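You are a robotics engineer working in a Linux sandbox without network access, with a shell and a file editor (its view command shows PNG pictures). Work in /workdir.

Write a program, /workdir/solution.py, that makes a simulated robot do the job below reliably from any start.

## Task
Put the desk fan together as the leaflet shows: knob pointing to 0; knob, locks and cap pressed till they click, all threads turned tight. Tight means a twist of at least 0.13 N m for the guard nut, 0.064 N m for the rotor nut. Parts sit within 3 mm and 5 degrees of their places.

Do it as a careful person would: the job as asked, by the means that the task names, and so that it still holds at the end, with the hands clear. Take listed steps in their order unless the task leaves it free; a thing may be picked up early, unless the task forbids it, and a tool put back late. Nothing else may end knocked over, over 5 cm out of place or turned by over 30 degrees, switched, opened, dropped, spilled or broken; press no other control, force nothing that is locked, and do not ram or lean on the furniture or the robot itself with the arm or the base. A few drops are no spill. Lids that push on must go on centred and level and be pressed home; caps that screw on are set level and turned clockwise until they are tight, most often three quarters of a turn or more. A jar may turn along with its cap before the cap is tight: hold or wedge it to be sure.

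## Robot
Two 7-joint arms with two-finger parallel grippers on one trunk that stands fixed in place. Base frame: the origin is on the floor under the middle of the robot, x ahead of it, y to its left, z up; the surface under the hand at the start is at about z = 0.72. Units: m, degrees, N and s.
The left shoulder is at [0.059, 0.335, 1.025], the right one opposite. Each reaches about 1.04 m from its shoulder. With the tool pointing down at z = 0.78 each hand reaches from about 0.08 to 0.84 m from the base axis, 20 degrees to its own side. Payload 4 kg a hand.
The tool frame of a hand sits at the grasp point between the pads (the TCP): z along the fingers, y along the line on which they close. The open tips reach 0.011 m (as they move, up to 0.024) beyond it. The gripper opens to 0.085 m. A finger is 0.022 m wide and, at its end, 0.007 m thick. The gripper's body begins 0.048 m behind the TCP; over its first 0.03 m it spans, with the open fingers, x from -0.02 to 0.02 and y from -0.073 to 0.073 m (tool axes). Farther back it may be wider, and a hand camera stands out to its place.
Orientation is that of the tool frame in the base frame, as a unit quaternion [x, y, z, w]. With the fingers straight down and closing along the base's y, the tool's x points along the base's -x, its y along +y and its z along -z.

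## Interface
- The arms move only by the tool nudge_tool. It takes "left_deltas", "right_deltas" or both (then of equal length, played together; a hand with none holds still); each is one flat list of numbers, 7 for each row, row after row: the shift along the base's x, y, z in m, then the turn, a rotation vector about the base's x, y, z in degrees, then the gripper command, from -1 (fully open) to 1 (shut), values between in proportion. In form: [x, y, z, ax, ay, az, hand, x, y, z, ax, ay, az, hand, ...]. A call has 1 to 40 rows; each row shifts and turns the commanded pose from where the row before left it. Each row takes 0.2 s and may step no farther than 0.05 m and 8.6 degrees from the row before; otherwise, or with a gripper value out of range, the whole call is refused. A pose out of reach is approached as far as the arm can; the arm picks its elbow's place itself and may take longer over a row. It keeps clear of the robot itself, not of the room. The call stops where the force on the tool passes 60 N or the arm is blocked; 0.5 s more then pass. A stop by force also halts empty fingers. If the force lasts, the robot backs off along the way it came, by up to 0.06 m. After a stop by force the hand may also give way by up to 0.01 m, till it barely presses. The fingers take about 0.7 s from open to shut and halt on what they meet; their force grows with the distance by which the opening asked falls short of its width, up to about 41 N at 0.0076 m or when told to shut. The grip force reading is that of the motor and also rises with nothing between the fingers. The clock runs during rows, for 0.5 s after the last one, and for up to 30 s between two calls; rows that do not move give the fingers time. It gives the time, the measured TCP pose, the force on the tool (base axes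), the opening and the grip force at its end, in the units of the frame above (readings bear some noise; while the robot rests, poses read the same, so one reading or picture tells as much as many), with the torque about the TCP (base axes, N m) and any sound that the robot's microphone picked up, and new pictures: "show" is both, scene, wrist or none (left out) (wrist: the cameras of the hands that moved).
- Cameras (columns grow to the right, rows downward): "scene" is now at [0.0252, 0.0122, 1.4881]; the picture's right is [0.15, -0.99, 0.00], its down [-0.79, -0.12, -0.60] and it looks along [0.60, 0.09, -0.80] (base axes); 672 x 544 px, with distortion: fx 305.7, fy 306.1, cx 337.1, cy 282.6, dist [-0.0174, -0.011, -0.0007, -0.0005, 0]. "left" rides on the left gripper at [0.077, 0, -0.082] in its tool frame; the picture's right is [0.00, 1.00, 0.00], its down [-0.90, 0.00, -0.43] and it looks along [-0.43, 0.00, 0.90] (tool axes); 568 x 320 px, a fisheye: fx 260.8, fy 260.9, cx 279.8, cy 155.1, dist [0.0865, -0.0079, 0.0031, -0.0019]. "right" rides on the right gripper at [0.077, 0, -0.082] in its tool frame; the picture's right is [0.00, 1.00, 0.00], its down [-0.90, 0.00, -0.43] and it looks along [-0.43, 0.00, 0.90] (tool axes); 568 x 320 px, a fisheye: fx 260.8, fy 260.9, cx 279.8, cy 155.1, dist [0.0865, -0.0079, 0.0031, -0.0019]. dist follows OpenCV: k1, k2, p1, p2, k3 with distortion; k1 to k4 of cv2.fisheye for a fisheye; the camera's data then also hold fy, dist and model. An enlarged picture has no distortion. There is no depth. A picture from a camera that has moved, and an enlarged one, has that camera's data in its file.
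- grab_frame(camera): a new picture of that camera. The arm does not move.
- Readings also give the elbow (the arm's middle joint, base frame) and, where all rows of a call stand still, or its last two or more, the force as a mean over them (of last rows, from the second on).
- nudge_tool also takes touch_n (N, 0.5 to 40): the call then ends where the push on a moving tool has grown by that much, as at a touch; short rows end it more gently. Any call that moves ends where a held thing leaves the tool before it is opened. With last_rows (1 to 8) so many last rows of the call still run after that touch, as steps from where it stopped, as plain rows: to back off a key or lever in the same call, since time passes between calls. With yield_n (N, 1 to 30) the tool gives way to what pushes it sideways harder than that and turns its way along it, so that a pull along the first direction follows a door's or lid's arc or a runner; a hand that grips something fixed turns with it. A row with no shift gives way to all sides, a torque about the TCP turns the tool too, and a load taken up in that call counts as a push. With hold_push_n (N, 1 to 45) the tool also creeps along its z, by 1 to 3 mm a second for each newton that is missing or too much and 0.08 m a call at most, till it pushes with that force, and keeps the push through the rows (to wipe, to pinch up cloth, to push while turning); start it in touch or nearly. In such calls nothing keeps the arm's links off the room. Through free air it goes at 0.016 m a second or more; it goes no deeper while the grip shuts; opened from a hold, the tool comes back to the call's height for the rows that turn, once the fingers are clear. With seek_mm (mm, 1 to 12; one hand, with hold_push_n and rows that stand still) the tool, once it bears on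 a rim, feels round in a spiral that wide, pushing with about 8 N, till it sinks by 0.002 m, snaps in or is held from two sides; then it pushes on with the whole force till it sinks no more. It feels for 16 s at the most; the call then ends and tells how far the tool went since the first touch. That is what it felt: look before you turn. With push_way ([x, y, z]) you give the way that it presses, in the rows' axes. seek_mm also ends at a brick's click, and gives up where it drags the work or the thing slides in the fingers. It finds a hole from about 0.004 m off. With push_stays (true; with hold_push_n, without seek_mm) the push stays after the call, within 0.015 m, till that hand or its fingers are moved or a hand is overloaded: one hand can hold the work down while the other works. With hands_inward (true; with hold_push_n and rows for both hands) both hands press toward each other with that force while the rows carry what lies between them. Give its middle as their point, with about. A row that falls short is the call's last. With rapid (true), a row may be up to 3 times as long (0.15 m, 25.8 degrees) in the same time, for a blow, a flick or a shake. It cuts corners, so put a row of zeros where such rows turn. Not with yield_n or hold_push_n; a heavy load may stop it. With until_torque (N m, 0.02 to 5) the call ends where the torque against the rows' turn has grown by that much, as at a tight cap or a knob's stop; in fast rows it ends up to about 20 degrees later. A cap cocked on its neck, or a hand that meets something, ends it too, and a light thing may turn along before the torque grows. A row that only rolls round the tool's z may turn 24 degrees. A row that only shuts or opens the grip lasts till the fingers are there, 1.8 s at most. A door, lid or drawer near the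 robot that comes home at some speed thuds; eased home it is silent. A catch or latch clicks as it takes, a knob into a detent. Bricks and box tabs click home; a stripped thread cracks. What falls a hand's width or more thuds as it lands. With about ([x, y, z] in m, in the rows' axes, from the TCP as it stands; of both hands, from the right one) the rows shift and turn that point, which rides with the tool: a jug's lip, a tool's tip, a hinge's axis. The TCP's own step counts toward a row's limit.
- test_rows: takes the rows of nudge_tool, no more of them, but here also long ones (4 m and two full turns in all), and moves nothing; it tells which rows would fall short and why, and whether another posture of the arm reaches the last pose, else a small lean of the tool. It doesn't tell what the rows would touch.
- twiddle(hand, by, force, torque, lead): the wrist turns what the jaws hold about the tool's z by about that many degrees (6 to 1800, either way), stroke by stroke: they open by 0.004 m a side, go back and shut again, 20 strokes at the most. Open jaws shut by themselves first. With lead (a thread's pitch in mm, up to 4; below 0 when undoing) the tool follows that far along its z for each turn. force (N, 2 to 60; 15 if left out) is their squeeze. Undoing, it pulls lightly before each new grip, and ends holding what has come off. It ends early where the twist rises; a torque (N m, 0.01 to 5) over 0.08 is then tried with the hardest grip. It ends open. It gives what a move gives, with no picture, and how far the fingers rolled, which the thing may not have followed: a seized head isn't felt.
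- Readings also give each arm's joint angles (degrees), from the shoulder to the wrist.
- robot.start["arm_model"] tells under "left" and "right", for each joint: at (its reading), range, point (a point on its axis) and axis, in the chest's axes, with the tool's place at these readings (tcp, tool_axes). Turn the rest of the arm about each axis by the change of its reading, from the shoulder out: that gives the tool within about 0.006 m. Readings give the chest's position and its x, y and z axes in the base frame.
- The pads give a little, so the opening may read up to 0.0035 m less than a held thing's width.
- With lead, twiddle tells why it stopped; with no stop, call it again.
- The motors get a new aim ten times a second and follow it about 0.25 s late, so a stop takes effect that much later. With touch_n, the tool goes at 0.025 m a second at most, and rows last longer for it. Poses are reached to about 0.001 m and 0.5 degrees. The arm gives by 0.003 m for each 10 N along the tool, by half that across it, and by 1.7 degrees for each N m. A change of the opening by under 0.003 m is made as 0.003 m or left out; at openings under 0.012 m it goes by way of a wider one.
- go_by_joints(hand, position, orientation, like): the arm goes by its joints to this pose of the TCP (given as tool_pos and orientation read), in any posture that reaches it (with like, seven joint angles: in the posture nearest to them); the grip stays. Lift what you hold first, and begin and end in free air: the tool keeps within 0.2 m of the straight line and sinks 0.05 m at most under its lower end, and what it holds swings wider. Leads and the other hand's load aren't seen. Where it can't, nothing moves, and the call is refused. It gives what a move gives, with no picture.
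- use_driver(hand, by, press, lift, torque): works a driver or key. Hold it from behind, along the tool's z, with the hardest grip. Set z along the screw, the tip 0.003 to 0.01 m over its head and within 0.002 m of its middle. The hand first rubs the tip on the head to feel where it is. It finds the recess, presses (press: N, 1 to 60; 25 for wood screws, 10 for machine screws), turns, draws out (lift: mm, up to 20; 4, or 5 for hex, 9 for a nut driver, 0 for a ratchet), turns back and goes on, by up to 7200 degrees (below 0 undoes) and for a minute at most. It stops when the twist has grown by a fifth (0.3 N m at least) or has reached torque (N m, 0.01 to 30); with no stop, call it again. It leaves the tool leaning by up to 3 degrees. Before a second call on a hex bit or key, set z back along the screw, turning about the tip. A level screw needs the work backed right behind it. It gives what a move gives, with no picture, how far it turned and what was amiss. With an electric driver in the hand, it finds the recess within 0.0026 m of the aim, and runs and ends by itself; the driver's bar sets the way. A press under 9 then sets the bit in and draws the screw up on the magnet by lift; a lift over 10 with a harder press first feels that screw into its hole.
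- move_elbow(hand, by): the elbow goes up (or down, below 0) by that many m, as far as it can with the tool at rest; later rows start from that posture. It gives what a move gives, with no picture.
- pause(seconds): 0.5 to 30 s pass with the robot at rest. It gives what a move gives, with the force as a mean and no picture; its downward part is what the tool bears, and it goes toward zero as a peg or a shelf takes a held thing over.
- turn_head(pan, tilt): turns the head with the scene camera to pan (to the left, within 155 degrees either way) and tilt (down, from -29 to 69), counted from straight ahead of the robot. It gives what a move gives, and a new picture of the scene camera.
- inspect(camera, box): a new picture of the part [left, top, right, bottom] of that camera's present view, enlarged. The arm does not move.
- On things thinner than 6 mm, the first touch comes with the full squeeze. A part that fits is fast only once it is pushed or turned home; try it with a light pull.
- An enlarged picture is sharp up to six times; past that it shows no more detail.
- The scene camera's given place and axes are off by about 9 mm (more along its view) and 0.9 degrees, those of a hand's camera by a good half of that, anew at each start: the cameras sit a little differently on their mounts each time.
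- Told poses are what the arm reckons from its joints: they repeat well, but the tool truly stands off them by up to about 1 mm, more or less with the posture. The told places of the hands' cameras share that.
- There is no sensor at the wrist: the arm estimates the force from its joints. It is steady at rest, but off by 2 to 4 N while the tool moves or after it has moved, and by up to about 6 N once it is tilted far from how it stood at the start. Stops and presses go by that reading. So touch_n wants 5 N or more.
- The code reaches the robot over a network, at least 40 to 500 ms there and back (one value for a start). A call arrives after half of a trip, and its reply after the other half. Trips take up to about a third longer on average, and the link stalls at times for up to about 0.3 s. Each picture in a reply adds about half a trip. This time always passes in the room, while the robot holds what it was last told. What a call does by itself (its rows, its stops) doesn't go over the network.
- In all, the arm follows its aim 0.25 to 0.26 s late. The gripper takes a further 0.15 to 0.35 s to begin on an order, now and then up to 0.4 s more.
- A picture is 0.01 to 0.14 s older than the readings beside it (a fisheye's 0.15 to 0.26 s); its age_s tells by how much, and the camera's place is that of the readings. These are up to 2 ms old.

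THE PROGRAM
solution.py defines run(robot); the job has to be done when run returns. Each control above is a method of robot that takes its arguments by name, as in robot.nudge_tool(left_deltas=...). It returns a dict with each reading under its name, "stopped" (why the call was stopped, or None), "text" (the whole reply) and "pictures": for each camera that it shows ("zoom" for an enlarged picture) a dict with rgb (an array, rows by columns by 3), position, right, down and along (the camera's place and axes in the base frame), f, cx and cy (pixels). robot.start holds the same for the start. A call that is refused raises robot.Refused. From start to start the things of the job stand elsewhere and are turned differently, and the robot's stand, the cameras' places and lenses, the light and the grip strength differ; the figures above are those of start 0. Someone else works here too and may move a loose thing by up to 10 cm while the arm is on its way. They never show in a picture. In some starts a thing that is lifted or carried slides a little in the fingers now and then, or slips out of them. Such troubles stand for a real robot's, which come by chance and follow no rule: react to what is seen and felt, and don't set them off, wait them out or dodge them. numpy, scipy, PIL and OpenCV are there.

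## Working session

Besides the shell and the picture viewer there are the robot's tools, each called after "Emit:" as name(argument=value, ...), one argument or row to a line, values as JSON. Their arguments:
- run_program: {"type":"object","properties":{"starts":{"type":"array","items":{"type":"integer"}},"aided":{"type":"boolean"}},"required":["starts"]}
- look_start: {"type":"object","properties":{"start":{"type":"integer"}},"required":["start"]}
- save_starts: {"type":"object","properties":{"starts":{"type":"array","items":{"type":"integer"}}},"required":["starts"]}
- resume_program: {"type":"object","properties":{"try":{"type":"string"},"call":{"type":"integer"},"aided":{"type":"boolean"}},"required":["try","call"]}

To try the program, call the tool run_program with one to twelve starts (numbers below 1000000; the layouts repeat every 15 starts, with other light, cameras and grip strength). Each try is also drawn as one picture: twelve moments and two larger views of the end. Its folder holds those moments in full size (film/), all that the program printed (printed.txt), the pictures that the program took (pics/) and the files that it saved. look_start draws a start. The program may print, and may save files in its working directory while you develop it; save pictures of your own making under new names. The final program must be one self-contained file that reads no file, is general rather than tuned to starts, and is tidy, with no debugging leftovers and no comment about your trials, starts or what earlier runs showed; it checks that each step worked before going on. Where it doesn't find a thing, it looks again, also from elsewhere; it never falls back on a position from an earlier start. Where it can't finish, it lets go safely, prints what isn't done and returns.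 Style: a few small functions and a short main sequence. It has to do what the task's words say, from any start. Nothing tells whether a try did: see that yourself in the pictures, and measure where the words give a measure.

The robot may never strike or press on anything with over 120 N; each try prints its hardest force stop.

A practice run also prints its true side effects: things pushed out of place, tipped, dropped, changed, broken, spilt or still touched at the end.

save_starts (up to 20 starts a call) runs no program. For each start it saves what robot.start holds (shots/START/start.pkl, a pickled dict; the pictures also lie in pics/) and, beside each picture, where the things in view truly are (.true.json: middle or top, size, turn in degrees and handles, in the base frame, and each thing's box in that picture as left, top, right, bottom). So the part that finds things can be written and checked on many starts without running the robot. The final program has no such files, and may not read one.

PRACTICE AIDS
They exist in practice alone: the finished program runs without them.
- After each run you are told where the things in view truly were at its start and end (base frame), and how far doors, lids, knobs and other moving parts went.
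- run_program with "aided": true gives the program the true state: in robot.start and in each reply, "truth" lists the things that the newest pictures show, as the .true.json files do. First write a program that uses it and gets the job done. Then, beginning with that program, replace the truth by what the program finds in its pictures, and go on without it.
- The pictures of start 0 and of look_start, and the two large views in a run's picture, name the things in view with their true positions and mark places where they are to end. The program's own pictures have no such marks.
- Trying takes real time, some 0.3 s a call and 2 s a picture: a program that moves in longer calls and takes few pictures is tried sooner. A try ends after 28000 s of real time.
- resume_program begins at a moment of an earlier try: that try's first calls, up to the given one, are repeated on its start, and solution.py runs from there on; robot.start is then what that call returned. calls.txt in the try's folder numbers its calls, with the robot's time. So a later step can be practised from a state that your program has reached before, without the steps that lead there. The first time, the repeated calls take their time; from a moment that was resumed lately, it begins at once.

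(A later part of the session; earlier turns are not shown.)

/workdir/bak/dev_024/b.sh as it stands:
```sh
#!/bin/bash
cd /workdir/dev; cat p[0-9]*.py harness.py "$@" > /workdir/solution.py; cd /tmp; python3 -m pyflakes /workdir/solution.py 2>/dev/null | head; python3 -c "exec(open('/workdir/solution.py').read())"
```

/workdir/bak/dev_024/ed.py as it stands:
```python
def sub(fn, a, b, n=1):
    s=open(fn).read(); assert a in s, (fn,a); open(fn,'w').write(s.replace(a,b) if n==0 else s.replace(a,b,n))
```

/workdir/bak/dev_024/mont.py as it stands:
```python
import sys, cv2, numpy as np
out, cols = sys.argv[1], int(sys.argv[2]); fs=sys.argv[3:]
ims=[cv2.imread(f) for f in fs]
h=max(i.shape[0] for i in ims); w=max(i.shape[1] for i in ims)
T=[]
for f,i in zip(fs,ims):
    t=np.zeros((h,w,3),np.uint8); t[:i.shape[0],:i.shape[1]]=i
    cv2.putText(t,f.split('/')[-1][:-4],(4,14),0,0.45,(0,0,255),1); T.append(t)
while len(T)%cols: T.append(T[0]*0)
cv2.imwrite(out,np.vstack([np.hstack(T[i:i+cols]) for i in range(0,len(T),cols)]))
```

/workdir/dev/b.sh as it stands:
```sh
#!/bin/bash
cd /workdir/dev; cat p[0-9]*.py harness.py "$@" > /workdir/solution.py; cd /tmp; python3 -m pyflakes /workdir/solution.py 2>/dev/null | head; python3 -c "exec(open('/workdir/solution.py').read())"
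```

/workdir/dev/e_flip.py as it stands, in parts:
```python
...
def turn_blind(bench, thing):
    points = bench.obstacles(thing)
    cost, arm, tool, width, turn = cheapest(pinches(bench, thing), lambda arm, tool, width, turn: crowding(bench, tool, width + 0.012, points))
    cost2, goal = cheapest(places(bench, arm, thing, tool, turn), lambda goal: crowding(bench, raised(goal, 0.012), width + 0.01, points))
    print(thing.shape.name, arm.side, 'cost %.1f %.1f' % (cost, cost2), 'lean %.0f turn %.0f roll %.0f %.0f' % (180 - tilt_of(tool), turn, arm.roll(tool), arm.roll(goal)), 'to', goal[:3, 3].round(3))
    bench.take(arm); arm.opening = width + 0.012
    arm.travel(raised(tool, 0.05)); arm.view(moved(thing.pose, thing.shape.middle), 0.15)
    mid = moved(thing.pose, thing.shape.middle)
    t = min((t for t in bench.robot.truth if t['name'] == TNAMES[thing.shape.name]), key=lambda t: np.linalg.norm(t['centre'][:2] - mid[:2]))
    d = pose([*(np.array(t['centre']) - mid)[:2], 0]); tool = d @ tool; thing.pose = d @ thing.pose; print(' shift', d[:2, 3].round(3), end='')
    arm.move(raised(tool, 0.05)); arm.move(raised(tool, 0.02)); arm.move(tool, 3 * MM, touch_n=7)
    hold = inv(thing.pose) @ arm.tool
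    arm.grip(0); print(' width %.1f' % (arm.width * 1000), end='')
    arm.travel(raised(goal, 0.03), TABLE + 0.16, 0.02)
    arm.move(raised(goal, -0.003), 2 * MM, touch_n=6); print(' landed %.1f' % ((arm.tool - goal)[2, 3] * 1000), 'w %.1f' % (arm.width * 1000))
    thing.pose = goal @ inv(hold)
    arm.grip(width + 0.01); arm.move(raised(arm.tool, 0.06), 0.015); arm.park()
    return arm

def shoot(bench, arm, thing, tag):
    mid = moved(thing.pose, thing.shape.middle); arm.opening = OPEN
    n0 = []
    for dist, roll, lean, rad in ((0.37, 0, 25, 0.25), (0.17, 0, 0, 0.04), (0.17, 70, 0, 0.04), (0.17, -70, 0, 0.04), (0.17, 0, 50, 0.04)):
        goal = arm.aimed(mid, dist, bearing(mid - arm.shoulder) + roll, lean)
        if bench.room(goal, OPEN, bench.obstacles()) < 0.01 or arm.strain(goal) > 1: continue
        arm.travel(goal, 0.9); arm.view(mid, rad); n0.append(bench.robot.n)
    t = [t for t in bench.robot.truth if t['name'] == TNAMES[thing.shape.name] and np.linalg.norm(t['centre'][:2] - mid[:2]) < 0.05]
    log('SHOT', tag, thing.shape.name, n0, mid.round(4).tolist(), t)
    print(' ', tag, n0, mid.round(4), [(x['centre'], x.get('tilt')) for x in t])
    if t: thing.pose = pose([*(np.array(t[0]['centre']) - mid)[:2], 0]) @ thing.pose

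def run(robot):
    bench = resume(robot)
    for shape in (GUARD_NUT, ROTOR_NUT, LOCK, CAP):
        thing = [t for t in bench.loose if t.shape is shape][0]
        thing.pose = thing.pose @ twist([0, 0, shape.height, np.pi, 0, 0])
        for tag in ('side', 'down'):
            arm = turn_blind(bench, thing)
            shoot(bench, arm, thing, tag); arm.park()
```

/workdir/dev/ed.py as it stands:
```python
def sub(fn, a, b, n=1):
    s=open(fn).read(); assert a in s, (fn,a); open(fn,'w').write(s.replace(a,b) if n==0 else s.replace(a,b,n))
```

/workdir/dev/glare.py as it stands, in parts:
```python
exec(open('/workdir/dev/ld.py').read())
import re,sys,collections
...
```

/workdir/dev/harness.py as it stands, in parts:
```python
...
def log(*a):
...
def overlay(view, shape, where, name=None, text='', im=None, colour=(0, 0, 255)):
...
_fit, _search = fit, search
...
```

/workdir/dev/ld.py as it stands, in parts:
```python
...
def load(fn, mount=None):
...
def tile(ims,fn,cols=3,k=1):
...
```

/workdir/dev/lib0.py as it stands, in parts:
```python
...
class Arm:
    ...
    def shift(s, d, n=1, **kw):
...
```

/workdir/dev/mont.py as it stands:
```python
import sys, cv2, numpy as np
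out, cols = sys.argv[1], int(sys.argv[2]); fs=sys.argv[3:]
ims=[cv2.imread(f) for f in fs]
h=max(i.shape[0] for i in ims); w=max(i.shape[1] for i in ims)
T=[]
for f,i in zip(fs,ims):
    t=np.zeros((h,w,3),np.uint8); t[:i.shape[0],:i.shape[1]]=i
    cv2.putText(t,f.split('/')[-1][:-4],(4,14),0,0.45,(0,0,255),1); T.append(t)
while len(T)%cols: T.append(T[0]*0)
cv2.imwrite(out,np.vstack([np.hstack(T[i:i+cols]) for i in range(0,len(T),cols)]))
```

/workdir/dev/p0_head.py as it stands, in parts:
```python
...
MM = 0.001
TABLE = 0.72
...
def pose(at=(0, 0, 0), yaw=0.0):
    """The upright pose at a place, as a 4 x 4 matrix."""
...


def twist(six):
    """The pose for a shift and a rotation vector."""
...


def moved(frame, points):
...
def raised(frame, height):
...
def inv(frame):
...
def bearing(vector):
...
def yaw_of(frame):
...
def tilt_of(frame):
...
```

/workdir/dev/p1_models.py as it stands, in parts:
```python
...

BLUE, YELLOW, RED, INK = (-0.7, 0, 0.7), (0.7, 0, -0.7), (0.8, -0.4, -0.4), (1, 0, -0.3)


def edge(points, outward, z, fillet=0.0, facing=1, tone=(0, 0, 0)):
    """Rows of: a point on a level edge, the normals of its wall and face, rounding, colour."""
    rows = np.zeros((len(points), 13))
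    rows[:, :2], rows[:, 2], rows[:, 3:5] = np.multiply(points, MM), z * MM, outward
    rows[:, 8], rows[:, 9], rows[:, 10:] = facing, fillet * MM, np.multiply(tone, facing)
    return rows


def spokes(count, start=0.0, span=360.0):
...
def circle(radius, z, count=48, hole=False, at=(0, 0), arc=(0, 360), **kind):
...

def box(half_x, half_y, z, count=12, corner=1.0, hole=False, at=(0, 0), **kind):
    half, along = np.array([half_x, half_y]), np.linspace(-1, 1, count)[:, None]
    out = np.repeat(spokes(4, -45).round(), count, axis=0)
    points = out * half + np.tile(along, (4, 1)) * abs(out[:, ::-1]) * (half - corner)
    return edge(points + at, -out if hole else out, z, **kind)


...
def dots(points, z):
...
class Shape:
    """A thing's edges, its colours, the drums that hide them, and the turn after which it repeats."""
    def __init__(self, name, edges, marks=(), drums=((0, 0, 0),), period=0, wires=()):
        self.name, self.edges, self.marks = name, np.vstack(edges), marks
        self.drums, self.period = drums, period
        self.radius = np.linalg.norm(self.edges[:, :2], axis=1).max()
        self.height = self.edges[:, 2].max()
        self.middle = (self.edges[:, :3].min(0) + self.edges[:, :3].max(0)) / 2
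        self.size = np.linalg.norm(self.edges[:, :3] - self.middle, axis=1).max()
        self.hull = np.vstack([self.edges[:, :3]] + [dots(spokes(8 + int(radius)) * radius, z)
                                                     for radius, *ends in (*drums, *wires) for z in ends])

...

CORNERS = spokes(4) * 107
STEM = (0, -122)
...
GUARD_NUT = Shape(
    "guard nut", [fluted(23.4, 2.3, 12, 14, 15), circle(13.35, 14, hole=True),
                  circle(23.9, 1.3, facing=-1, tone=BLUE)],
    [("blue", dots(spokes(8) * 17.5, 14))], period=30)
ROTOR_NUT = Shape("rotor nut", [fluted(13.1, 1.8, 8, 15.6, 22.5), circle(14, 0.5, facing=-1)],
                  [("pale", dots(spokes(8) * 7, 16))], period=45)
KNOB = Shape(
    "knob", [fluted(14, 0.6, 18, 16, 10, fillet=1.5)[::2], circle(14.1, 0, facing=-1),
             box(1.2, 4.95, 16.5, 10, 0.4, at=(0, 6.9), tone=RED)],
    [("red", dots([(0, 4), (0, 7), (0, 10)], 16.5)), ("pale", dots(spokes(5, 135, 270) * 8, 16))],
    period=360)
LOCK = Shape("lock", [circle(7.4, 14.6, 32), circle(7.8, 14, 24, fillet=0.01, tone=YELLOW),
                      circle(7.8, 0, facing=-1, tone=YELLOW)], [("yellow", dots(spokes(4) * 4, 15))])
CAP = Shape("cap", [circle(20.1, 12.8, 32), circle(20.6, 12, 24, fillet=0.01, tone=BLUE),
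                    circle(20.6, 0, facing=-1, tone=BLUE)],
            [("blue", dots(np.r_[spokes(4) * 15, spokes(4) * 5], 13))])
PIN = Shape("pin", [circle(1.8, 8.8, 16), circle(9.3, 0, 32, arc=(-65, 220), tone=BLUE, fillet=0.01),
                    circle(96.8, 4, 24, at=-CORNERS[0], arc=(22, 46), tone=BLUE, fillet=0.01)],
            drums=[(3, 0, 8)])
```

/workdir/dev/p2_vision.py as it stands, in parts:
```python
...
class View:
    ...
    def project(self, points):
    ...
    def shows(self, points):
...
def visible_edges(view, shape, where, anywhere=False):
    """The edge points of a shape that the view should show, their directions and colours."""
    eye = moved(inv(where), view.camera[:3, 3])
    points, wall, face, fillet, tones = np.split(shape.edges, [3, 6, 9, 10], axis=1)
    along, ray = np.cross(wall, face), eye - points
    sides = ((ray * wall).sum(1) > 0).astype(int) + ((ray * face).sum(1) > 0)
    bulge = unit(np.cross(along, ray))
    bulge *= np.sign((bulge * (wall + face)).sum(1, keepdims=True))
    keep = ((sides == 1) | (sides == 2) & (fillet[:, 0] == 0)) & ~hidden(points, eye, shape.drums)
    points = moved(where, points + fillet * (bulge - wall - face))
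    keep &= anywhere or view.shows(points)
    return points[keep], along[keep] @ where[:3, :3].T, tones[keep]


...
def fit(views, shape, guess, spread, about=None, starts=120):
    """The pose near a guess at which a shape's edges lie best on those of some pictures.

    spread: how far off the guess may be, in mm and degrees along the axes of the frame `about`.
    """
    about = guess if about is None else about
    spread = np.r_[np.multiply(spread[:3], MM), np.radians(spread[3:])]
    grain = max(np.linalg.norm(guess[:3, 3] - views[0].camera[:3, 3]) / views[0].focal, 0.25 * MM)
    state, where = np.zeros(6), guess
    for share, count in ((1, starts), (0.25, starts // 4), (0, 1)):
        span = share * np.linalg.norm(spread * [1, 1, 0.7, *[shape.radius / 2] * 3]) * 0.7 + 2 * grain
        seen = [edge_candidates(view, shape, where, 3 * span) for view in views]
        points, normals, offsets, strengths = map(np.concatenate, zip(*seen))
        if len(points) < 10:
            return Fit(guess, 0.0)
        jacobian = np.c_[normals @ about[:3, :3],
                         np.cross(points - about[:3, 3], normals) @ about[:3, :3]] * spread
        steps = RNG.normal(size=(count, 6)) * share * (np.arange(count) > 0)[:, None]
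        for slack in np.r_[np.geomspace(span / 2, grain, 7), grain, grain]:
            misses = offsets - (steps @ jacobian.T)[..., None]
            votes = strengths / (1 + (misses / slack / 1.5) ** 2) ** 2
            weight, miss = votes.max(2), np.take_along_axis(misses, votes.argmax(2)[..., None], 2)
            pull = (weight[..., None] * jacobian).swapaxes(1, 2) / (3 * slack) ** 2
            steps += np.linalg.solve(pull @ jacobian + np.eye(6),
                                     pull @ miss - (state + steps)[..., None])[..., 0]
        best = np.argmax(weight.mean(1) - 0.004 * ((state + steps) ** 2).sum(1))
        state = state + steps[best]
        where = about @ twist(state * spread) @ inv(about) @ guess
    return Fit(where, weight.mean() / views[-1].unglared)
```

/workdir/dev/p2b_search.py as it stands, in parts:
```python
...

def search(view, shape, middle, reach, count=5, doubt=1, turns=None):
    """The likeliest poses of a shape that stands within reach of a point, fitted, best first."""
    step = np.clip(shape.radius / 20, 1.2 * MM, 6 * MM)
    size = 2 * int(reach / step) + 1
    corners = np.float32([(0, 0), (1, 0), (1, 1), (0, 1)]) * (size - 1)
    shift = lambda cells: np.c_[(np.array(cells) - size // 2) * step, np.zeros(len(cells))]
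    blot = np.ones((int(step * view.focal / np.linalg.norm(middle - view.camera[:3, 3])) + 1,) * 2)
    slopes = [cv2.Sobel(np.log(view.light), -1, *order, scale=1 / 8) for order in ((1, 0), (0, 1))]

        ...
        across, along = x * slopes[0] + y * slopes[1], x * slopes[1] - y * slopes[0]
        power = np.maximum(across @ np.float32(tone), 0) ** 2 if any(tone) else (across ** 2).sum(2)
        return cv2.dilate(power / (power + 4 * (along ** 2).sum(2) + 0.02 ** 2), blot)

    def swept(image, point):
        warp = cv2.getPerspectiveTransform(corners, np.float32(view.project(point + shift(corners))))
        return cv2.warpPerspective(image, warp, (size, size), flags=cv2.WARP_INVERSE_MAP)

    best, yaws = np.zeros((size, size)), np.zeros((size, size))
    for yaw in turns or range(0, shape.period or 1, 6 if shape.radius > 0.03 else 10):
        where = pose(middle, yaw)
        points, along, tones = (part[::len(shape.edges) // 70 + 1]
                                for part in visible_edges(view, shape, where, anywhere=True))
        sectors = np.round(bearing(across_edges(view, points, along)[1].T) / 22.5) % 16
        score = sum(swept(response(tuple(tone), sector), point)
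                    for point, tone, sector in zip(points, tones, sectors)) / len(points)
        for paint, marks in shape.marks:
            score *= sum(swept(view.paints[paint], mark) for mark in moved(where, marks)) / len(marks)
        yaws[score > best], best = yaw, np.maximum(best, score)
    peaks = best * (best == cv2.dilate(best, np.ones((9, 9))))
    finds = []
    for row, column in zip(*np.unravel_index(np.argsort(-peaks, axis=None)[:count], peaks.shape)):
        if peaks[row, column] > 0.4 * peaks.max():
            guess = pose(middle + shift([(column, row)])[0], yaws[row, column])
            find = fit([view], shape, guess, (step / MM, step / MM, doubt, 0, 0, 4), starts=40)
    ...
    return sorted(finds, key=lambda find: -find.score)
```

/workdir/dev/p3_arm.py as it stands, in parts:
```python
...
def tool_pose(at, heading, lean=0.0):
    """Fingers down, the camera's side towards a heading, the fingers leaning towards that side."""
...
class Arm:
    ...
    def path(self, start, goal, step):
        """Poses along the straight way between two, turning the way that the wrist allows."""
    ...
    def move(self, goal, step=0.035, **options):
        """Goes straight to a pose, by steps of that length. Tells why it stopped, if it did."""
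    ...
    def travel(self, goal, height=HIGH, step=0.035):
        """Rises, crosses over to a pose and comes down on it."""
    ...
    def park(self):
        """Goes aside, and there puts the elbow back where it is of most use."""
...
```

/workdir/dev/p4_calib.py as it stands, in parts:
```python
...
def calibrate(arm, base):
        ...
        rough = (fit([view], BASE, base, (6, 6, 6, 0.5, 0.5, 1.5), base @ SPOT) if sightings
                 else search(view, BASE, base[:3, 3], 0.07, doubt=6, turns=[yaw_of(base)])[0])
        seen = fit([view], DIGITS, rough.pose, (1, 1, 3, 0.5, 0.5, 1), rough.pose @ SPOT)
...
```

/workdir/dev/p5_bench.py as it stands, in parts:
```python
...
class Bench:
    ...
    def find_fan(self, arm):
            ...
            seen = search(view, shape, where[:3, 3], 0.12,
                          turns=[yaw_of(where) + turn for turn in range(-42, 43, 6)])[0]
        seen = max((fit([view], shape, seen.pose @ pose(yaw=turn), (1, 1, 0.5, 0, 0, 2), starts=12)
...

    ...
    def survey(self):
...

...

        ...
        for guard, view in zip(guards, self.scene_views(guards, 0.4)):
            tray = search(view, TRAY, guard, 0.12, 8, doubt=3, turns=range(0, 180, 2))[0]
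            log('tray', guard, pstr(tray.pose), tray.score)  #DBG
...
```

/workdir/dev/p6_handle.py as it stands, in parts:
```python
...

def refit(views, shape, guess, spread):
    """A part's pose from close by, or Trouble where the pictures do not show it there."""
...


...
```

```bash
cd /workdir/runs/027_start110; grep -E "^  #" log.txt | sed -E 's/ F=.* q=/ q=/; s/\{[^}]*\}//' | cut -c1-100 | awk 'NR>6' | grep -n -B3 -A0 go_by | cut -d' ' -f3- | tail -16;  grep -E "^  #" log.txt | sed -E 's/ F=.* q=/ q=/; s/\{[^}]*\}//' | cut -c1-100 | tail -9; grep -h "go_by" ../02[34]*/log.txt | sed -E 's/.*go_by (.).* q=/\1 /' | sort | uniq -c | sort -rn | head -12; python3 - <<'E'
import pickle
s=pickle.load(open('/workdir/shots/0/start.pkl','rb'))
for side in ('left','right'):
    m=s['arm_model'][side]
    print(side,[(j['range']) for j in (m['joints'] if 'joints' in m else m)] if not isinstance(m,dict) or 'joints' in m else m)
E
```

```text
#153 296s go_by l  p=[380.1,500.2,1039.5] h=30.0 q=[-28,9,1,98,0,73,-2]
--
#165 315s nudge l  p=[573.9,372.3,820.4] h=-66.5 q=[-20,45,-26,89,23,52,53]
#167 317s nudge l  p=[573.5,372.8,970.3] h=-66.3 q=[-22,35,-31,77,18,73,57]
#168 320s nudge l  p=[380.0,499.8,1040.4] h=30.3 q=[-36,9,-9,98,1,73,-4]
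#169 322s go_by l  p=[380.0,500.1,1040.4] h=30.3 q=[-32,8,-4,98,0,73,-3]
--
#182 348s nudge l  p=[560.1,376.9,803.6] h=-30.0 q=[-76,82,-57,128,26,-22,68]
#183 349s nudge l  p=[559.9,377.6,970.0] h=-30.0 q=[-83,59,-76,128,15,-8,54]
#184 353s nudge l  p=[380.8,499.5,1040.2] h=30.0 q=[-70,14,-52,97,12,74,-14]
#185 356s go_by l  p=[379.7,499.4,1040.4] h=30.0 q=[-32,8,-4,98,0,73,-2]
--
#197 377s nudge l  p=[573.3,372.6,804.3] h=-66.3 q=[-20,46,-26,90,24,49,52]
#199 379s nudge l  p=[572.9,372.3,971.0] h=-66.3 q=[-22,35,-31,77,18,73,58]
#200 383s nudge l  p=[380.6,499.8,1039.4] h=30.0 q=[-35,9,-8,98,1,73,-3]
#201 384s go_by l  p=[380.6,500.3,1040.3] h=29.9 q=[-31,9,-3,98,0,73,-2]
  #208 396s nudge l  p=[710.3,286.0,751.7] h=104.7 q=[-12,63,-4,66,-34,54,-74]
  #209 398s nudge l  p=[709.8,286.4,880.6] h=104.7 q=[-11,53,-1,62,-32,66,-82]
  #210 405s nudge l  p=[626.1,322.0,879.9] h=-44.9 q=[-49,51,-34,112,95,-31,-26]
  #211 407s nudge l  p=[625.5,323.3,778.7] h=-44.9 q=[-48,65,-32,110,84,-31,-5]
  #212 412s nudge l  p=[625.5,323.7,748.7] h=-44.9 q=[-47,69,-30,108,83,-31,-2] stopped in row 18 (l
  #213 413s nudge l  p=[625.5,323.7,748.6] h=-44.9 q=[-47,69,-30,108,83,-31,-2]
  #214 414s nudge l  p=[625.7,324.0,808.9] h=-45.0 q=[-48,61,-32,111,88,-31,-12]
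  #215 416s nudge l  p=[625.5,323.2,969.6] h=-45.1 q=[-48,38,-32,109,106,-38,-48]
  #216 421s nudge l  p=[381.1,500.3,1039.3] h=30.3 q=[3,9,37,99,174,-73,-175]
     16 r [-29,8,-1,98,0,73,-2]
     14 r [-30,8,-2,98,0,73,-2]
     14 l [-29,8,-1,98,0,73,-2]
     11 l [-29,8,-1,99,0,73,-2]
      9 l [-28,8,0,98,0,73,-2]
      8 l [-30,9,-2,98,0,73,-2]
      8 l [-28,8,0,99,0,73,-2]
      7 l [-30,8,-2,98,0,73,-2]
      6 r [-30,9,-2,98,0,73,-2]
      6 r [-28,8,0,99,0,73,-2]
      5 r [-31,8,-3,98,0,73,-2]
      5 r [-29,8,-1,99,0,73,-2]
left {'at': [-8.25, 22.9, -30.92, 86.3, 12.0, 74.06, 156.04], 'range': [[-175.0, 175.0], [-126.0, 126.0], [-175.0, 175.0], [2.0, 145.0], [-175.0, 175.0], [-117.0, 117.0], [-175.0, 175.0]], 'point': [[0.06, 0.33, -0.1284], [0.0592, 0.3353, 0.0], [0.1393, 0.3534, 0.1938], [0.2182, 0.3593, 0.3889], [0.3992, 0.272, 0.3331], [0.4922, 0.2305, 0.3041], [0.4923, 0.2303, 0.1367]], 'axis': [[0.0, 0.0, -1.0], [-0.1435, 0.9896, 0.0], [0.3851, 0.0559, 0.9212], [0.3452, 0.917, -0.1999], [0.8789, -0.3906, -0.2737], [0.4061, 0.9138, 0.0], [0.0009, -0.0004, -1.0]], 'slides': [False, False, False, False, False, False, False], 'tcp': [0.4924, 0.2302, -0.0054], 'tool_axes': [[-1.0, 0.0, -0.0009], [0.0, 1.0, -0.0004], [0.0009, -0.0004, -1.0]]}
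right {'at': [-16.68, 28.25, -52.09, 77.65, 21.94, 84.34, 145.85], 'range': [[-175.0, 175.0], [-126.0, 126.0], [-175.0, 175.0], [2.0, 145.0], [-175.0, 175.0], [-117.0, 117.0], [-175.0, 175.0]], 'point': [[0.06, -0.33, -0.1284], [0.0585, -0.3351, 0.0], [0.152, -0.3698, 0.1853], [0.2443, -0.3934, 0.373], [0.413, -0.2722, 0.3555], [0.5003, -0.213, 0.3453], [0.5004, -0.2124, 0.1779]], 'axis': [[0.0, 0.0, 1.0], [0.2871, 0.9579, 0.0], [-0.4533, 0.1359, -0.8809], [-0.4894, 0.7881, 0.3734], [-0.8247, -0.5574, 0.0957], [-0.5599, 0.8286, 0.0016], [-0.0015, -0.0029, 1.0]], 'slides': [False, False, False, False, False, False, False], 'tcp': [0.5007, -0.2119, 0.0358], 'tool_axes': [[-1.0, 0.0018, -0.0015], [0.0018, 1.0, 0.0029], [0.0015, 0.0029, -1.0]]}
```

```bash
cd /workdir/dev; python3 - <<'E'
from ed import sub
sub('e_flip.py',"""    arm.travel(raised(goal, 0.03), TABLE + 0.16, 0.02)
""","""    top = np.r_[goal[:2, 3], TABLE + 0.17]; out = bearing(top - arm.shoulder)
    ways = [tool_pose(top, out, 20), tool_pose(top, out, 180 - tilt_of(goal)), raised(goal, top[2] - goal[2, 3])]
    for way in ways: arm.travel(way, top[2], 0.02)
    arm.move(raised(goal, 0.03), 0.02)
""")
sub('e_flip.py',"""arm.move(raised(arm.tool, 0.06), 0.015); arm.park()
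""","""print(' q', np.round(arm.reply[arm.side + '_joint angles']))
    for way in ways[::-1]: arm.move(way, 0.02)
    print(' q', np.round(arm.reply[arm.side + '_joint angles']))
    arm.park()
""")
sub('e_flip.py',"(GUARD_NUT, ROTOR_NUT, LOCK, CAP)","(ROTOR_NUT, LOCK, CAP)")
sub('e_flip.py',", (0.17, 0, 50, 0.04))",", (0.17, 0, 40, 0.04))")
E
./b.sh e_flip.py
```

```text
(no output)
```

Emit:
resume_program(
  try="024_start110",
  call=137,
  aided=true,
)

```text
start 110: the program ran to its end; ended at 643 s after 186 calls; force stops 0; side effects: none; picture: runs/028_start110/film.png
truly, at the start (base frame, m): desk fan base middle [0.585, 0.096, 0.798], turned -32.0 degrees; rear fan guard middle [0.552, 0.37, 0.753], turned -90.0 degrees; fan rotor middle [0.75, 0.405, 0.737], turned -45.0 degrees; front fan guard middle [0.552, -0.17, 0.748], turned -90.0 degrees; speed knob middle [0.771, -0.071, 0.732], turned -45.0 degrees; guard nut middle [0.705, 0.282, 0.731], turned -90.0 degrees; rotor nut middle [0.78, 0.282, 0.732], turned -90.0 degrees; guard lock middle [0.673, -0.093, 0.731], turned -166.0 degrees; guard lock middle [0.756, -0.3, 0.727], turned -129.0 degrees; guard lock middle [0.615, -0.304, 0.727], turned 111.0 degrees; guard lock middle [0.718, -0.133, 0.731], turned -70.0 degrees; centre cap middle [0.796, -0.242, 0.73], turned 153.0 degrees; guard draining tray middle [0.64, -0.17, 0.726], turned -90.0 degrees; rotor draining tray middle [0.64, 0.37, 0.726], turned -90.0 degrees
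truly, at the end (base frame, m): desk fan base middle [0.53, 0.382, 0.798], turned -58.0 degrees; rear fan guard middle [0.407, 0.476, 0.759], turned -116.0 degrees; fan rotor middle [0.811, 0.52, 0.737], turned -77.0 degrees; front fan guard middle [0.552, -0.17, 0.748], turned -90.0 degrees; speed knob middle [0.461, 0.338, 0.757], turned -57.0 degrees; guard nut middle [0.708, 0.443, 0.731], turned -122.0 degrees; rotor nut middle [0.609, 0.52, 0.738], turned 73.0 degrees; guard lock middle [0.673, -0.093, 0.731], turned -166.0 degrees; guard lock middle [0.756, -0.3, 0.727], turned -129.0 degrees; guard lock middle [0.51, 0.307, 0.755], turned 38.0 degrees; guard lock middle [0.718, -0.133, 0.731], turned -70.0 degrees; centre cap middle [0.672, -0.207, 0.73], turned 107.0 degrees; cabinet top panel middle [0.534, -0.715, 0.74], turned -94.0 degrees
truly, parts that move: right orange cabinet door turns from 0 (shut) to 150 (open) degrees: 0 at the start, 0 to 0 on the way, 0 at the end
rotor nut left cost 1.7 1.2 lean 30 turn 90 roll 108 -44 to [0.561 0.324 0.748]
 shift [-0.     0.001] width 26.9 landed -0.9 w 26.9
 q [   3.   76.   47.  120. -117.  104.  166.]
 q [ 46.  41.  71. 113. -65.  48.  58.]
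  side [159, 162] [0.5747 0.3093 0.7388] [([0.576, 0.31, 0.738], 90)]
rotor nut left cost 5.7 0.1 lean 30 turn 0 roll -43 18 to [0.565 0.307 0.756]
 shift [0. 0.] width 26.9 landed 1.3 w 26.9
 q [ 18.  44.  11. 123. -22. -15.  -4.]
 q [ 12.  25.  13. 111. -15.  25.  15.]
  down [187] [0.5744 0.309  0.7378] [([0.576, 0.31, 0.738], 90)]
lock right cost 3.6 3.4 lean 20 turn 85 roll -93 52 to [ 0.696 -0.25   0.741]
 shift [ 0.001 -0.001] width 14.7 landed 2.7 w 14.7
 q [-17.  71.   2.  86.  88. -65. -25.]
 q [ -1.  41. -13.  82.  14.  39. -10.]
  side [211, 214, 218, 222, 226] [ 0.7062 -0.2322  0.7324] [([0.705, -0.233, 0.731], 90)]
lock right cost 2.3 0.6 lean 10 turn 75 roll 51 5 to [0.501 0.293 0.743]
 shift [0. 0.] width 14.7 landed 26.1 w 14.7
 q [ 59.  66.  12.  96.  13. -48. -16.]
 q [52. 57. -8. 47.  8. 56. -4.]
  down [251] [0.5099 0.3096 0.734 ] [([0.51, 0.307, 0.755], 180)]
cap right cost 2.0 3.9 lean 30 turn 90 roll 112 -71 to [ 0.696 -0.215  0.754]
 shift [-0.009  0.082] width 41.6 landed -2.1 w 41.3
 q [ 62. 110. 109.  64. -62.  74. -65.]
 q [  44.   84.  112.   82. -102.  100.   46.]
  side [277, 280, 284, 288, 292] [ 0.7061 -0.2324  0.7452] [([0.678, -0.204, 0.73], 180)]
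cap right cost 1.1 1.8 lean 20 turn 85 roll -72 22 to [ 0.757 -0.241  0.74 ]
 shift [0. 0.] width 0.0 landed 4.6 w 0.0
 q [-15.  69. -12. 100.  41. -49.   1.]
 q [ 3. 48. -7. 66.  7. 46. -3.]
  down [317, 320] [ 0.7715 -0.2316  0.7319] []
```

```bash
cd /workdir/runs; A=027_start110; B=028_start110; python3 /workdir/dev/mont.py /tmp/m.png 5 $A/v0158.png $A/v0162.png $A/v0166.png $A/v0190.png $A/v0194.png $B/v0162.png $B/v0214.png $B/v0218.png $B/v0222.png $B/v0226.png $B/v0251.png $B/v0277.png $B/v0280.png $B/v0284.png $B/v0292.png; python3 -c "
import cv2; i=cv2.imread('/tmp/m.png'); cv2.imwrite('/tmp/m.png',cv2.resize(i,None,fx=.65,fy=.65,interpolation=cv2.INTER_AREA))"
```

```text
(no output)
```

View /tmp/m.png

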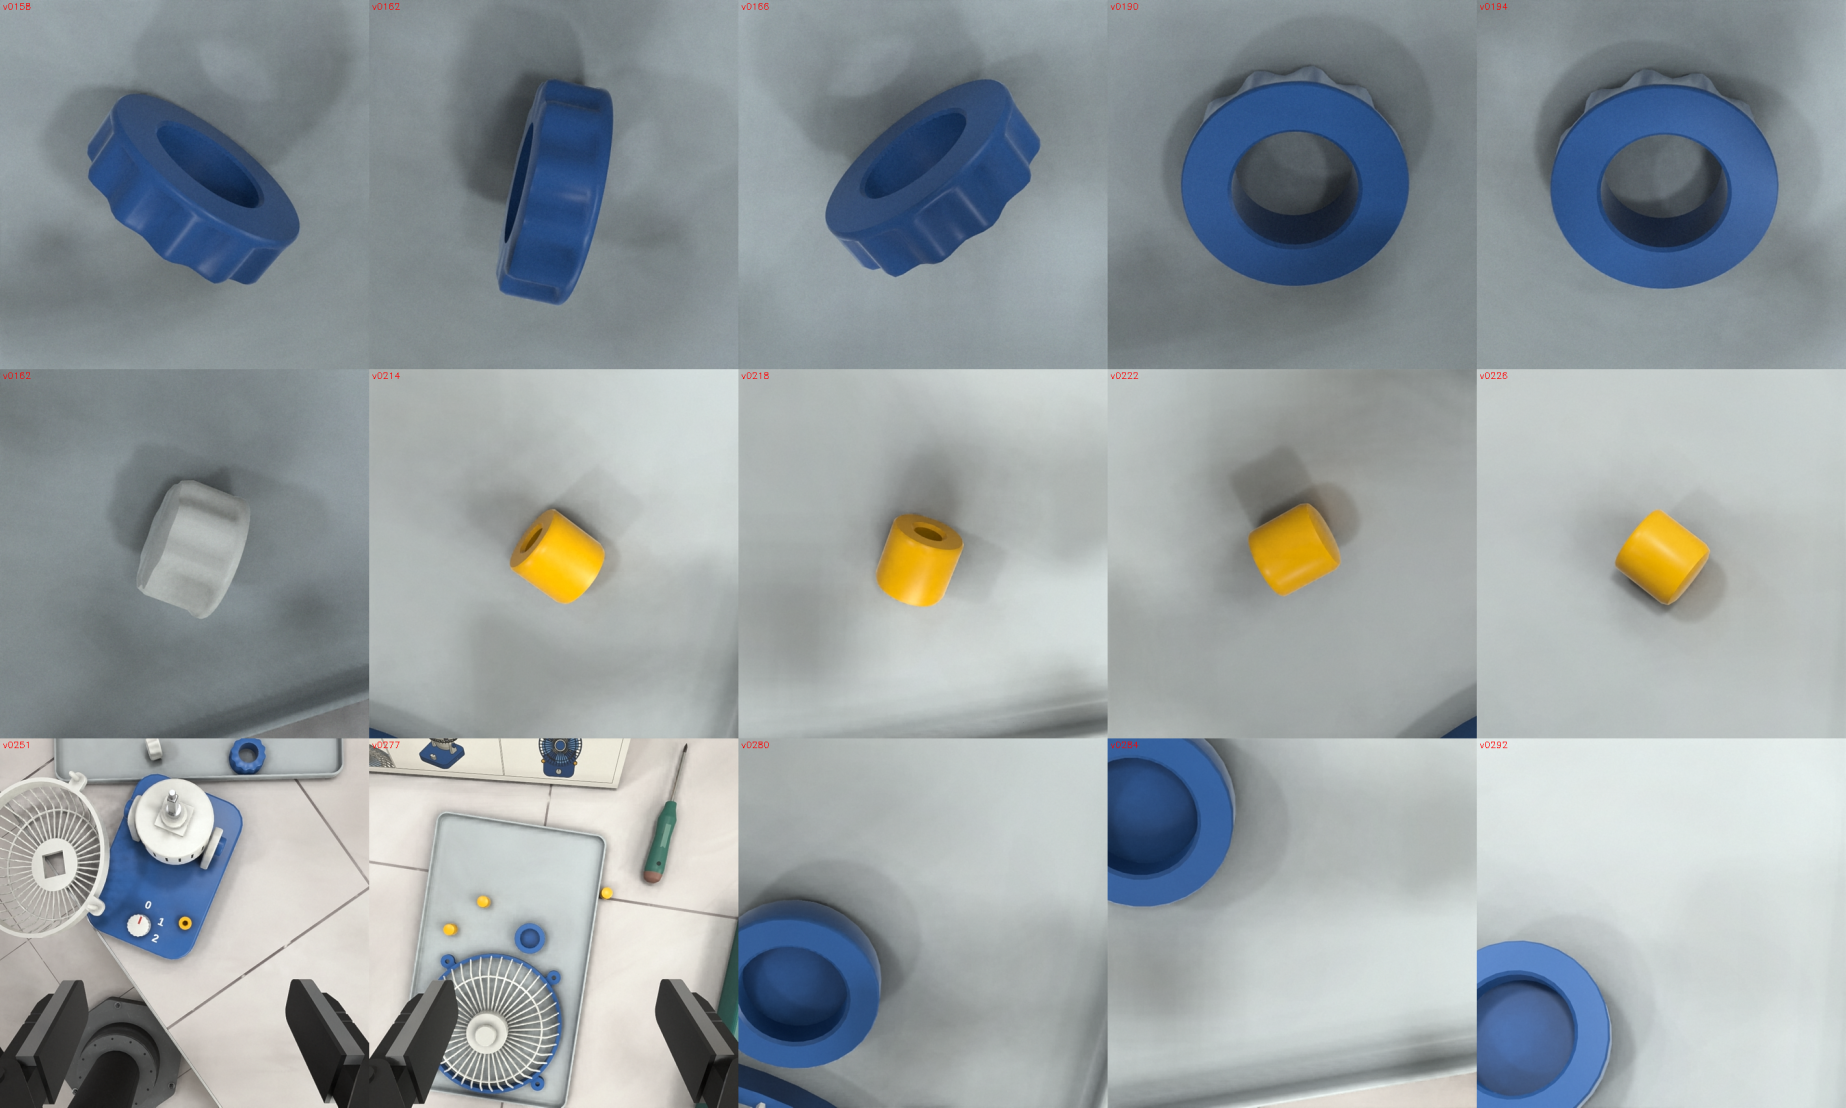

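```bash
cd /workdir/dev; python3 - <<'E'
from ed import sub
# ---- models
sub('p1_models.py','''    rows[:, 8], rows[:, 9], rows[:, 10:] = facing, fillet * MM, np.multiply(tone, facing)''','''    rows[:, 8], rows[:, 9], rows[:, 10:] = facing, fillet * MM, tone''')
sub('p1_models.py','''def box(half_x''','''def flank(radius, z, **kind):
    """Points on the upright lines that may bound a round wall, as it is seen from one side."""
    rows = circle(radius, z, 24, fillet=0.01, facing=0, **kind)
    rows[:, 3:5], rows[:, 6:8] = spokes(24, -7.5), spokes(24, 7.5)
    return rows


def box(half_x''')
sub('p1_models.py','''        self.hull = np.vstack(''','''        self.stances = [pose(yaw=yaw) for yaw in range(0, period or 1, 6 if self.radius > 0.03 else 10)]
        self.hull = np.vstack(''')
sub('p1_models.py','''CORNERS = spokes(4) * 107''','''class Drum(Shape):
    """The plain outline by which a small part is known however it lies, and its underside's ring."""

    def __init__(self, name, paint, tone, radii, height, ring):
        ends = [circle(radius, z, 32, fillet=0.01, facing=facing, tone=tone)
                for radius, z, facing in zip(radii, (0, height), (-1, 1))]
        flanks = [flank(np.interp(share, (0, 1), radii), share * height, tone=tone)
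                  for share in np.linspace(0.1, 0.9, 8)]
        super().__init__(name, ends + flanks, [(paint, dots(spokes(8) * 0.72 * radii[1], height / 2))],
                         period=180)
        self.underside = Shape("underside", [circle(ring, 0, 32, hole=True, facing=-1)])
        self.flip = twist([0, 0, self.height, np.pi, 0, 0])
        on_side = twist([-self.height / 2, 0, self.radius, 0, np.pi / 2, 0])
        self.stances = [pose()] + [pose(yaw=yaw) @ on_side for yaw in range(0, 180, 12)]


CORNERS = spokes(4) * 107''')
s=open('p1_models.py').read()
i=s.index('PIN = Shape(')
s=s[:i]+'''PIN = Shape(
    "pin", [circle(1.8, 8.8, 12), circle(3, 3, 24, tone=YELLOW),
            circle(9.3, 0, 32, arc=(-65, 220), tone=BLUE, fillet=0.01),
            circle(9.3, -3, 32, arc=(-65, 220), tone=BLUE, facing=-1),
            circle(96.8, 4, 24, at=-CORNERS[0], arc=(22, 46), tone=BLUE, fillet=0.01),
            circle(96.8, -5.2, 24, at=-CORNERS[0], arc=(22, 46), tone=BLUE, facing=-1)],
    drums=[(2, 0, 8)])
FALLEN = {KNOB: Drum("knob", "pale", GREY, (14.1, 13.7), 15.7, 3.1),
          ROTOR_NUT: Drum("rotor nut", "pale", GREY, (13.8, 12.3), 15.6, 3),
          GUARD_NUT: Drum("guard nut", "blue", BLUE, (23.8, 22.5), 13.7, 23.6),
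          LOCK: Drum("lock", "yellow", YELLOW, (7.8, 7.7), 14.5, 3.3),
          CAP: Drum("cap", "blue", BLUE, (20.6, 20.5), 12.3, 12.6)}
'''
s=s.replace('BLUE, YELLOW, RED, INK = (-0.7, 0, 0.7), (0.7, 0, -0.7), (0.8, -0.4, -0.4), (1, 0, -0.3)','BLUE, YELLOW, RED = (-0.7, 0, 0.7), (0.7, 0, -0.7), (0.8, -0.4, -0.4)\nINK, GREY = (1, 0, -0.3), (0, 0, 0)').replace('tone=(0, 0, 0)','tone=GREY')
open('p1_models.py','w').write(s)
# ---- vision
sub('p2_vision.py','''    sides = ((ray * wall).sum(1) > 0).astype(int) + ((ray * face).sum(1) > 0)
''','''    face_on = (ray * face).sum(1) > 0
    sides = ((ray * wall).sum(1) > 0).astype(int) + face_on
    tones = np.where(face_on[:, None], tones, -tones)
''')
sub('p2_vision.py','''    about = guess if about is None else about''','''    about = pose(moved(guess, shape.middle)) if about is None else about''')
open('p2_vision.py','a').write('''

def refit(views, shape, guess, near, far, about=None):
    """Fits a shape near a guess, or farther from it where it fits clearly better there."""
    near, far = np.multiply([near, far], [1] * 5 + [shape.period > 0])
    seen, other = (fit(views, shape, guess, spread, about) for spread in (near, far))
    if other.score > seen.score + 0.03:
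        return fit(views, shape, other.pose, near + far / 5, about)
    return seen
''')
sub('p2b_search.py','doubt=1, turns=None','doubt=1, stances=None')
sub('p2b_search.py','''    best, yaws = np.zeros((size, size)), np.zeros((size, size))
    for yaw in turns or range(0, shape.period or 1, 6 if shape.radius > 0.03 else 10):
        where = pose(middle, yaw)
        points, along, tones = (part[::len(shape.edges) // 70 + 1]
                                for part in visible_edges(view, shape, where, anywhere=True))
''','''    poses = [pose(middle) @ stance for stance in stances or shape.stances]
    best, which = np.zeros((size, size)), np.zeros((size, size), int)
    for index, where in enumerate(poses):
        points, along, tones = (part[::len(part) // 60 + 1]
                                for part in visible_edges(view, shape, where, anywhere=True))
''')
sub('p2b_search.py','yaws[score > best], best = yaw,','which[score > best], best = index,')
sub('p2b_search.py','guess = pose(middle + shift([(column, row)])[0], yaws[row, column])','guess = pose(shift([(column, row)])[0]) @ poses[which[row, column]]')
sub('p4_calib.py','turns=[yaw_of(base)]','stances=[pose(yaw=yaw_of(base))]')
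sub('p5_bench.py','turns=[yaw_of(where) + turn for turn in range(-42, 43, 6)]','stances=[pose(yaw=yaw_of(where) + turn) for turn in range(-42, 43, 6)]')
sub('p5_bench.py','turns=range(0, 180, 2)','stances=[pose(yaw=yaw) for yaw in range(0, 180, 2)]')
E
cat > /tmp/fall.py <<'E'
exec(open('/workdir/dev/ld.py').read())
import re,ast
R='/workdir/runs/'
sh={s.name:s for s in FALLEN}
items=[]
for run in ('026_start110','027_start110','028_start110'):
    for l in open(R+run+'/log.txt'):
        m=re.match(r"SHOT (\w+) ([a-z ]+) (\[.*?\]) (\[.*?\]) (\[.*\])",l)
        if m and m[5]!='[]':
            t=ast.literal_eval(m[5])[0]
            if t.get('tilt',0)>45 and t['centre'][2]<0.75:
                for n in eval(m[3]): items.append((R+run+f'/v{n:04d}',sh[m[2]],np.array(t['centre']),t['tilt']))
items+=[(R+'024_start111/v0090',KNOB,np.array([.759,-.171,.732]),180),(R+'024_start104/v0220',ROTOR_NUT,np.array([.766,.333,.736]),160)]
def stance(view,D,c,reach):
    f=_search(view,D,np.r_[c[:2],.724],reach,8)
    return f
ims=[]
for fn,s,c,tilt in items:
    v=load(fn); D=FALLEN[s]; far=np.linalg.norm(v.camera[:3,3]-c)>0.3
    if not v.shows(c): continue
    t0=time.time(); fs=stance(v,D,c+[.004,-.003,0],0.13 if far else 0.03); dt=time.time()-t0
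    f=fs[0]; g=refit([v],D,f.pose,(1,1,1,0,0,3),(2,2,4,15,15,8))
    T=g.pose; eye=moved(inv(T),v.camera[:3,3]); B=T if eye[2]<0 else T@D.flip
    u=_fit([v],D.underside,B,(.5,.5,.5,0,0,0))
    print(fn[-18:],s.name,tilt,'far' if far else '',[round(x.score,2) for x in fs[:3]],'%.2f tilt %.0f err %s ang %.0f under %.2f  %.1fs'%(g.score,tilt_of(T),((moved(T,D.middle)-c)*1000).round(0),np.degrees(np.arcsin(abs(eye[2])/np.linalg.norm(eye))),u.score,dt))
    im=overlay(v,D,T,text=f'{g.score:.2f} {u.score:.2f}'); im=overlay(v,D.underside,u.pose,im=im,colour=(0,255,0))
    p=v.project(c).astype(int).clip(40 if far else 190,568-(40 if far else 190)); h=40 if far else 190
    im=cv2.resize(im[p[1]-h:p[1]+h,p[0]-h:p[0]+h],(240,240),interpolation=cv2.INTER_AREA); cv2.putText(im,f'{g.score:.2f} {u.score:.2f}',(3,15),0,.5,(0,0,0),1); ims.append(im)
tile(ims,'/tmp/m.png',7)
E
python3 - <<'E'
import sys; sys.path.insert(0,'/workdir/dev')
from ed import sub
sub('/workdir/dev/p6_handle.py','def refit(views, shape, guess, spread):','def confirm(views, shape, guess, spread):')
E
python3 /tmp/fall.py
```

```text
026_start110/v0079 knob 90 far [np.float64(0.82), np.float64(0.69), np.float64(0.63)] 0.82 tilt 90 err [ 1. -3.  0.] ang 1 under 0.58  0.5s
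026_start110/v0082 knob 90  [np.float64(0.63), np.float64(0.31), np.float64(0.2)] 0.81 tilt 92 err [ 0. -3.  1.] ang 3 under 0.81  0.3s
026_start110/v0086 knob 90  [np.float64(0.66)] 0.82 tilt 88 err [-1. -2.  0.] ang 11 under 0.54  0.3s
026_start110/v0090 knob 90  [np.float64(0.69), np.float64(0.17)] 0.77 tilt 89 err [ 1. -3.  0.] ang 27 under 0.15  0.3s
026_start110/v0094 knob 90  [np.float64(0.75), np.float64(0.24)] 0.79 tilt 91 err [-0. -2. -0.] ang 23 under 0.79  0.3s
026_start110/v0109 knob 180 far [np.float64(0.93), np.float64(0.67), np.float64(0.66)] 0.96 tilt 0 err [ 1. -2. -0.] ang 89 under 0.98  0.5s
026_start110/v0112 knob 180  [np.float64(0.7)] 0.73 tilt 3 err [-1. -2.  1.] ang 68 under 0.91  0.3s
026_start110/v0116 knob 180  [np.float64(0.68)] 0.77 tilt 3 err [ 0. -3.  2.] ang 68 under 0.92  0.3s
026_start110/v0120 knob 180  [np.float64(0.68)] 0.75 tilt 3 err [-0. -2.  2.] ang 76 under 0.92  0.3s
027_start110/v0155 guard nut 90 far [np.float64(0.7), np.float64(0.31), np.float64(0.28)] 0.89 tilt 91 err [-0. -1. -0.] ang 0 under 0.55  0.6s
027_start110/v0158 guard nut 90  [np.float64(0.33)] 0.56 tilt 90 err [-0. -0. -0.] ang 19 under 0.73  0.4s
027_start110/v0162 guard nut 90  [np.float64(0.61)] 0.67 tilt 90 err [-0.  0.  0.] ang 10 under 0.55  0.4s
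027_start110/v0166 guard nut 90  [np.float64(0.5)] 0.55 tilt 90 err [-0. -0. -0.] ang 20 under 0.76  0.4s
027_start110/v0187 guard nut 180 far [np.float64(0.36), np.float64(0.22), np.float64(0.22)] 0.41 tilt 5 err [127.  75.  -0.] ang 71 under 0.29  0.6s
027_start110/v0190 guard nut 180  [np.float64(0.27)] 0.46 tilt 9 err [-1. -2.  0.] ang 62 under 0.21  0.4s
027_start110/v0194 guard nut 180  [np.float64(0.3), np.float64(0.19)] 0.51 tilt 8 err [ 0. -2.  1.] ang 59 under 0.16  0.4s
027_start110/v0198 guard nut 180  [np.float64(0.29)] 0.47 tilt 6 err [-2. -1.  0.] ang 65 under 0.24  0.4s
028_start110/v0159 rotor nut 90 far [np.float64(0.82), np.float64(0.46), np.float64(0.43)] 0.84 tilt 90 err [-1. -2. -0.] ang 1 under 0.90  0.5s
028_start110/v0162 rotor nut 90  [np.float64(0.67), np.float64(0.23), np.float64(0.19)] 0.69 tilt 90 err [-0. -0. -0.] ang 14 under 0.17  0.4s
028_start110/v0187 rotor nut 90 far [np.float64(0.75), np.float64(0.43), np.float64(0.42)] 0.78 tilt 90 err [-0. -1. -0.] ang 2 under 0.99  0.5s
028_start110/v0211 lock 90 far [np.float64(0.87), np.float64(0.75), np.float64(0.71)] 0.87 tilt 90 err [ 1. -2.  1.] ang 2 under 0.98  0.6s
028_start110/v0214 lock 90  [np.float64(0.69)] 0.77 tilt 91 err [-1. -1. -0.] ang 18 under 0.62  0.4s
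028_start110/v0218 lock 90  [np.float64(0.7)] 0.83 tilt 92 err [ 0. -3. -1.] ang 25 under 0.71  0.4s
028_start110/v0222 lock 90  [np.float64(0.79)] 0.79 tilt 90 err [-0. -2.  1.] ang 10 under 0.53  0.4s
028_start110/v0226 lock 90  [np.float64(0.8)] 0.84 tilt 91 err [-0. -2.  0.] ang 6 under 0.72  0.4s
028_start110/v0277 cap 180 far [np.float64(0.79)] 0.84 tilt 1 err [ 1. -3.  2.] ang 84 under 0.43  0.6s
028_start110/v0280 cap 180  [np.float64(0.75), np.float64(0.27)] 0.86 tilt 3 err [-2. -3.  0.] ang 58 under 0.53  0.4s
028_start110/v0284 cap 180  [np.float64(0.87), np.float64(0.24)] 0.94 tilt 3 err [-0. -3. -0.] ang 73 under 0.64  0.4s
028_start110/v0288 cap 180  [np.float64(0.67), np.float64(0.2)] 0.74 tilt 4 err [-1. -3.  2.] ang 54 under 0.48  0.4s
028_start110/v0292 cap 180  [np.float64(0.9), np.float64(0.17)] 0.96 tilt 3 err [ 0. -2.  0.] ang 82 under 0.49  0.4s
024_start111/v0090 knob 180 far [np.float64(0.92), np.float64(0.5), np.float64(0.46)] 0.94 tilt 0 err [-0. -2. -0.] ang 85 under 0.94  0.5s
024_start104/v0220 rotor nut 160 far [np.float64(0.56), np.float64(0.37), np.float64(0.36)] 0.61 tilt 6 err [-1.  2. -3.] ang 76 under 0.36  0.5s
```

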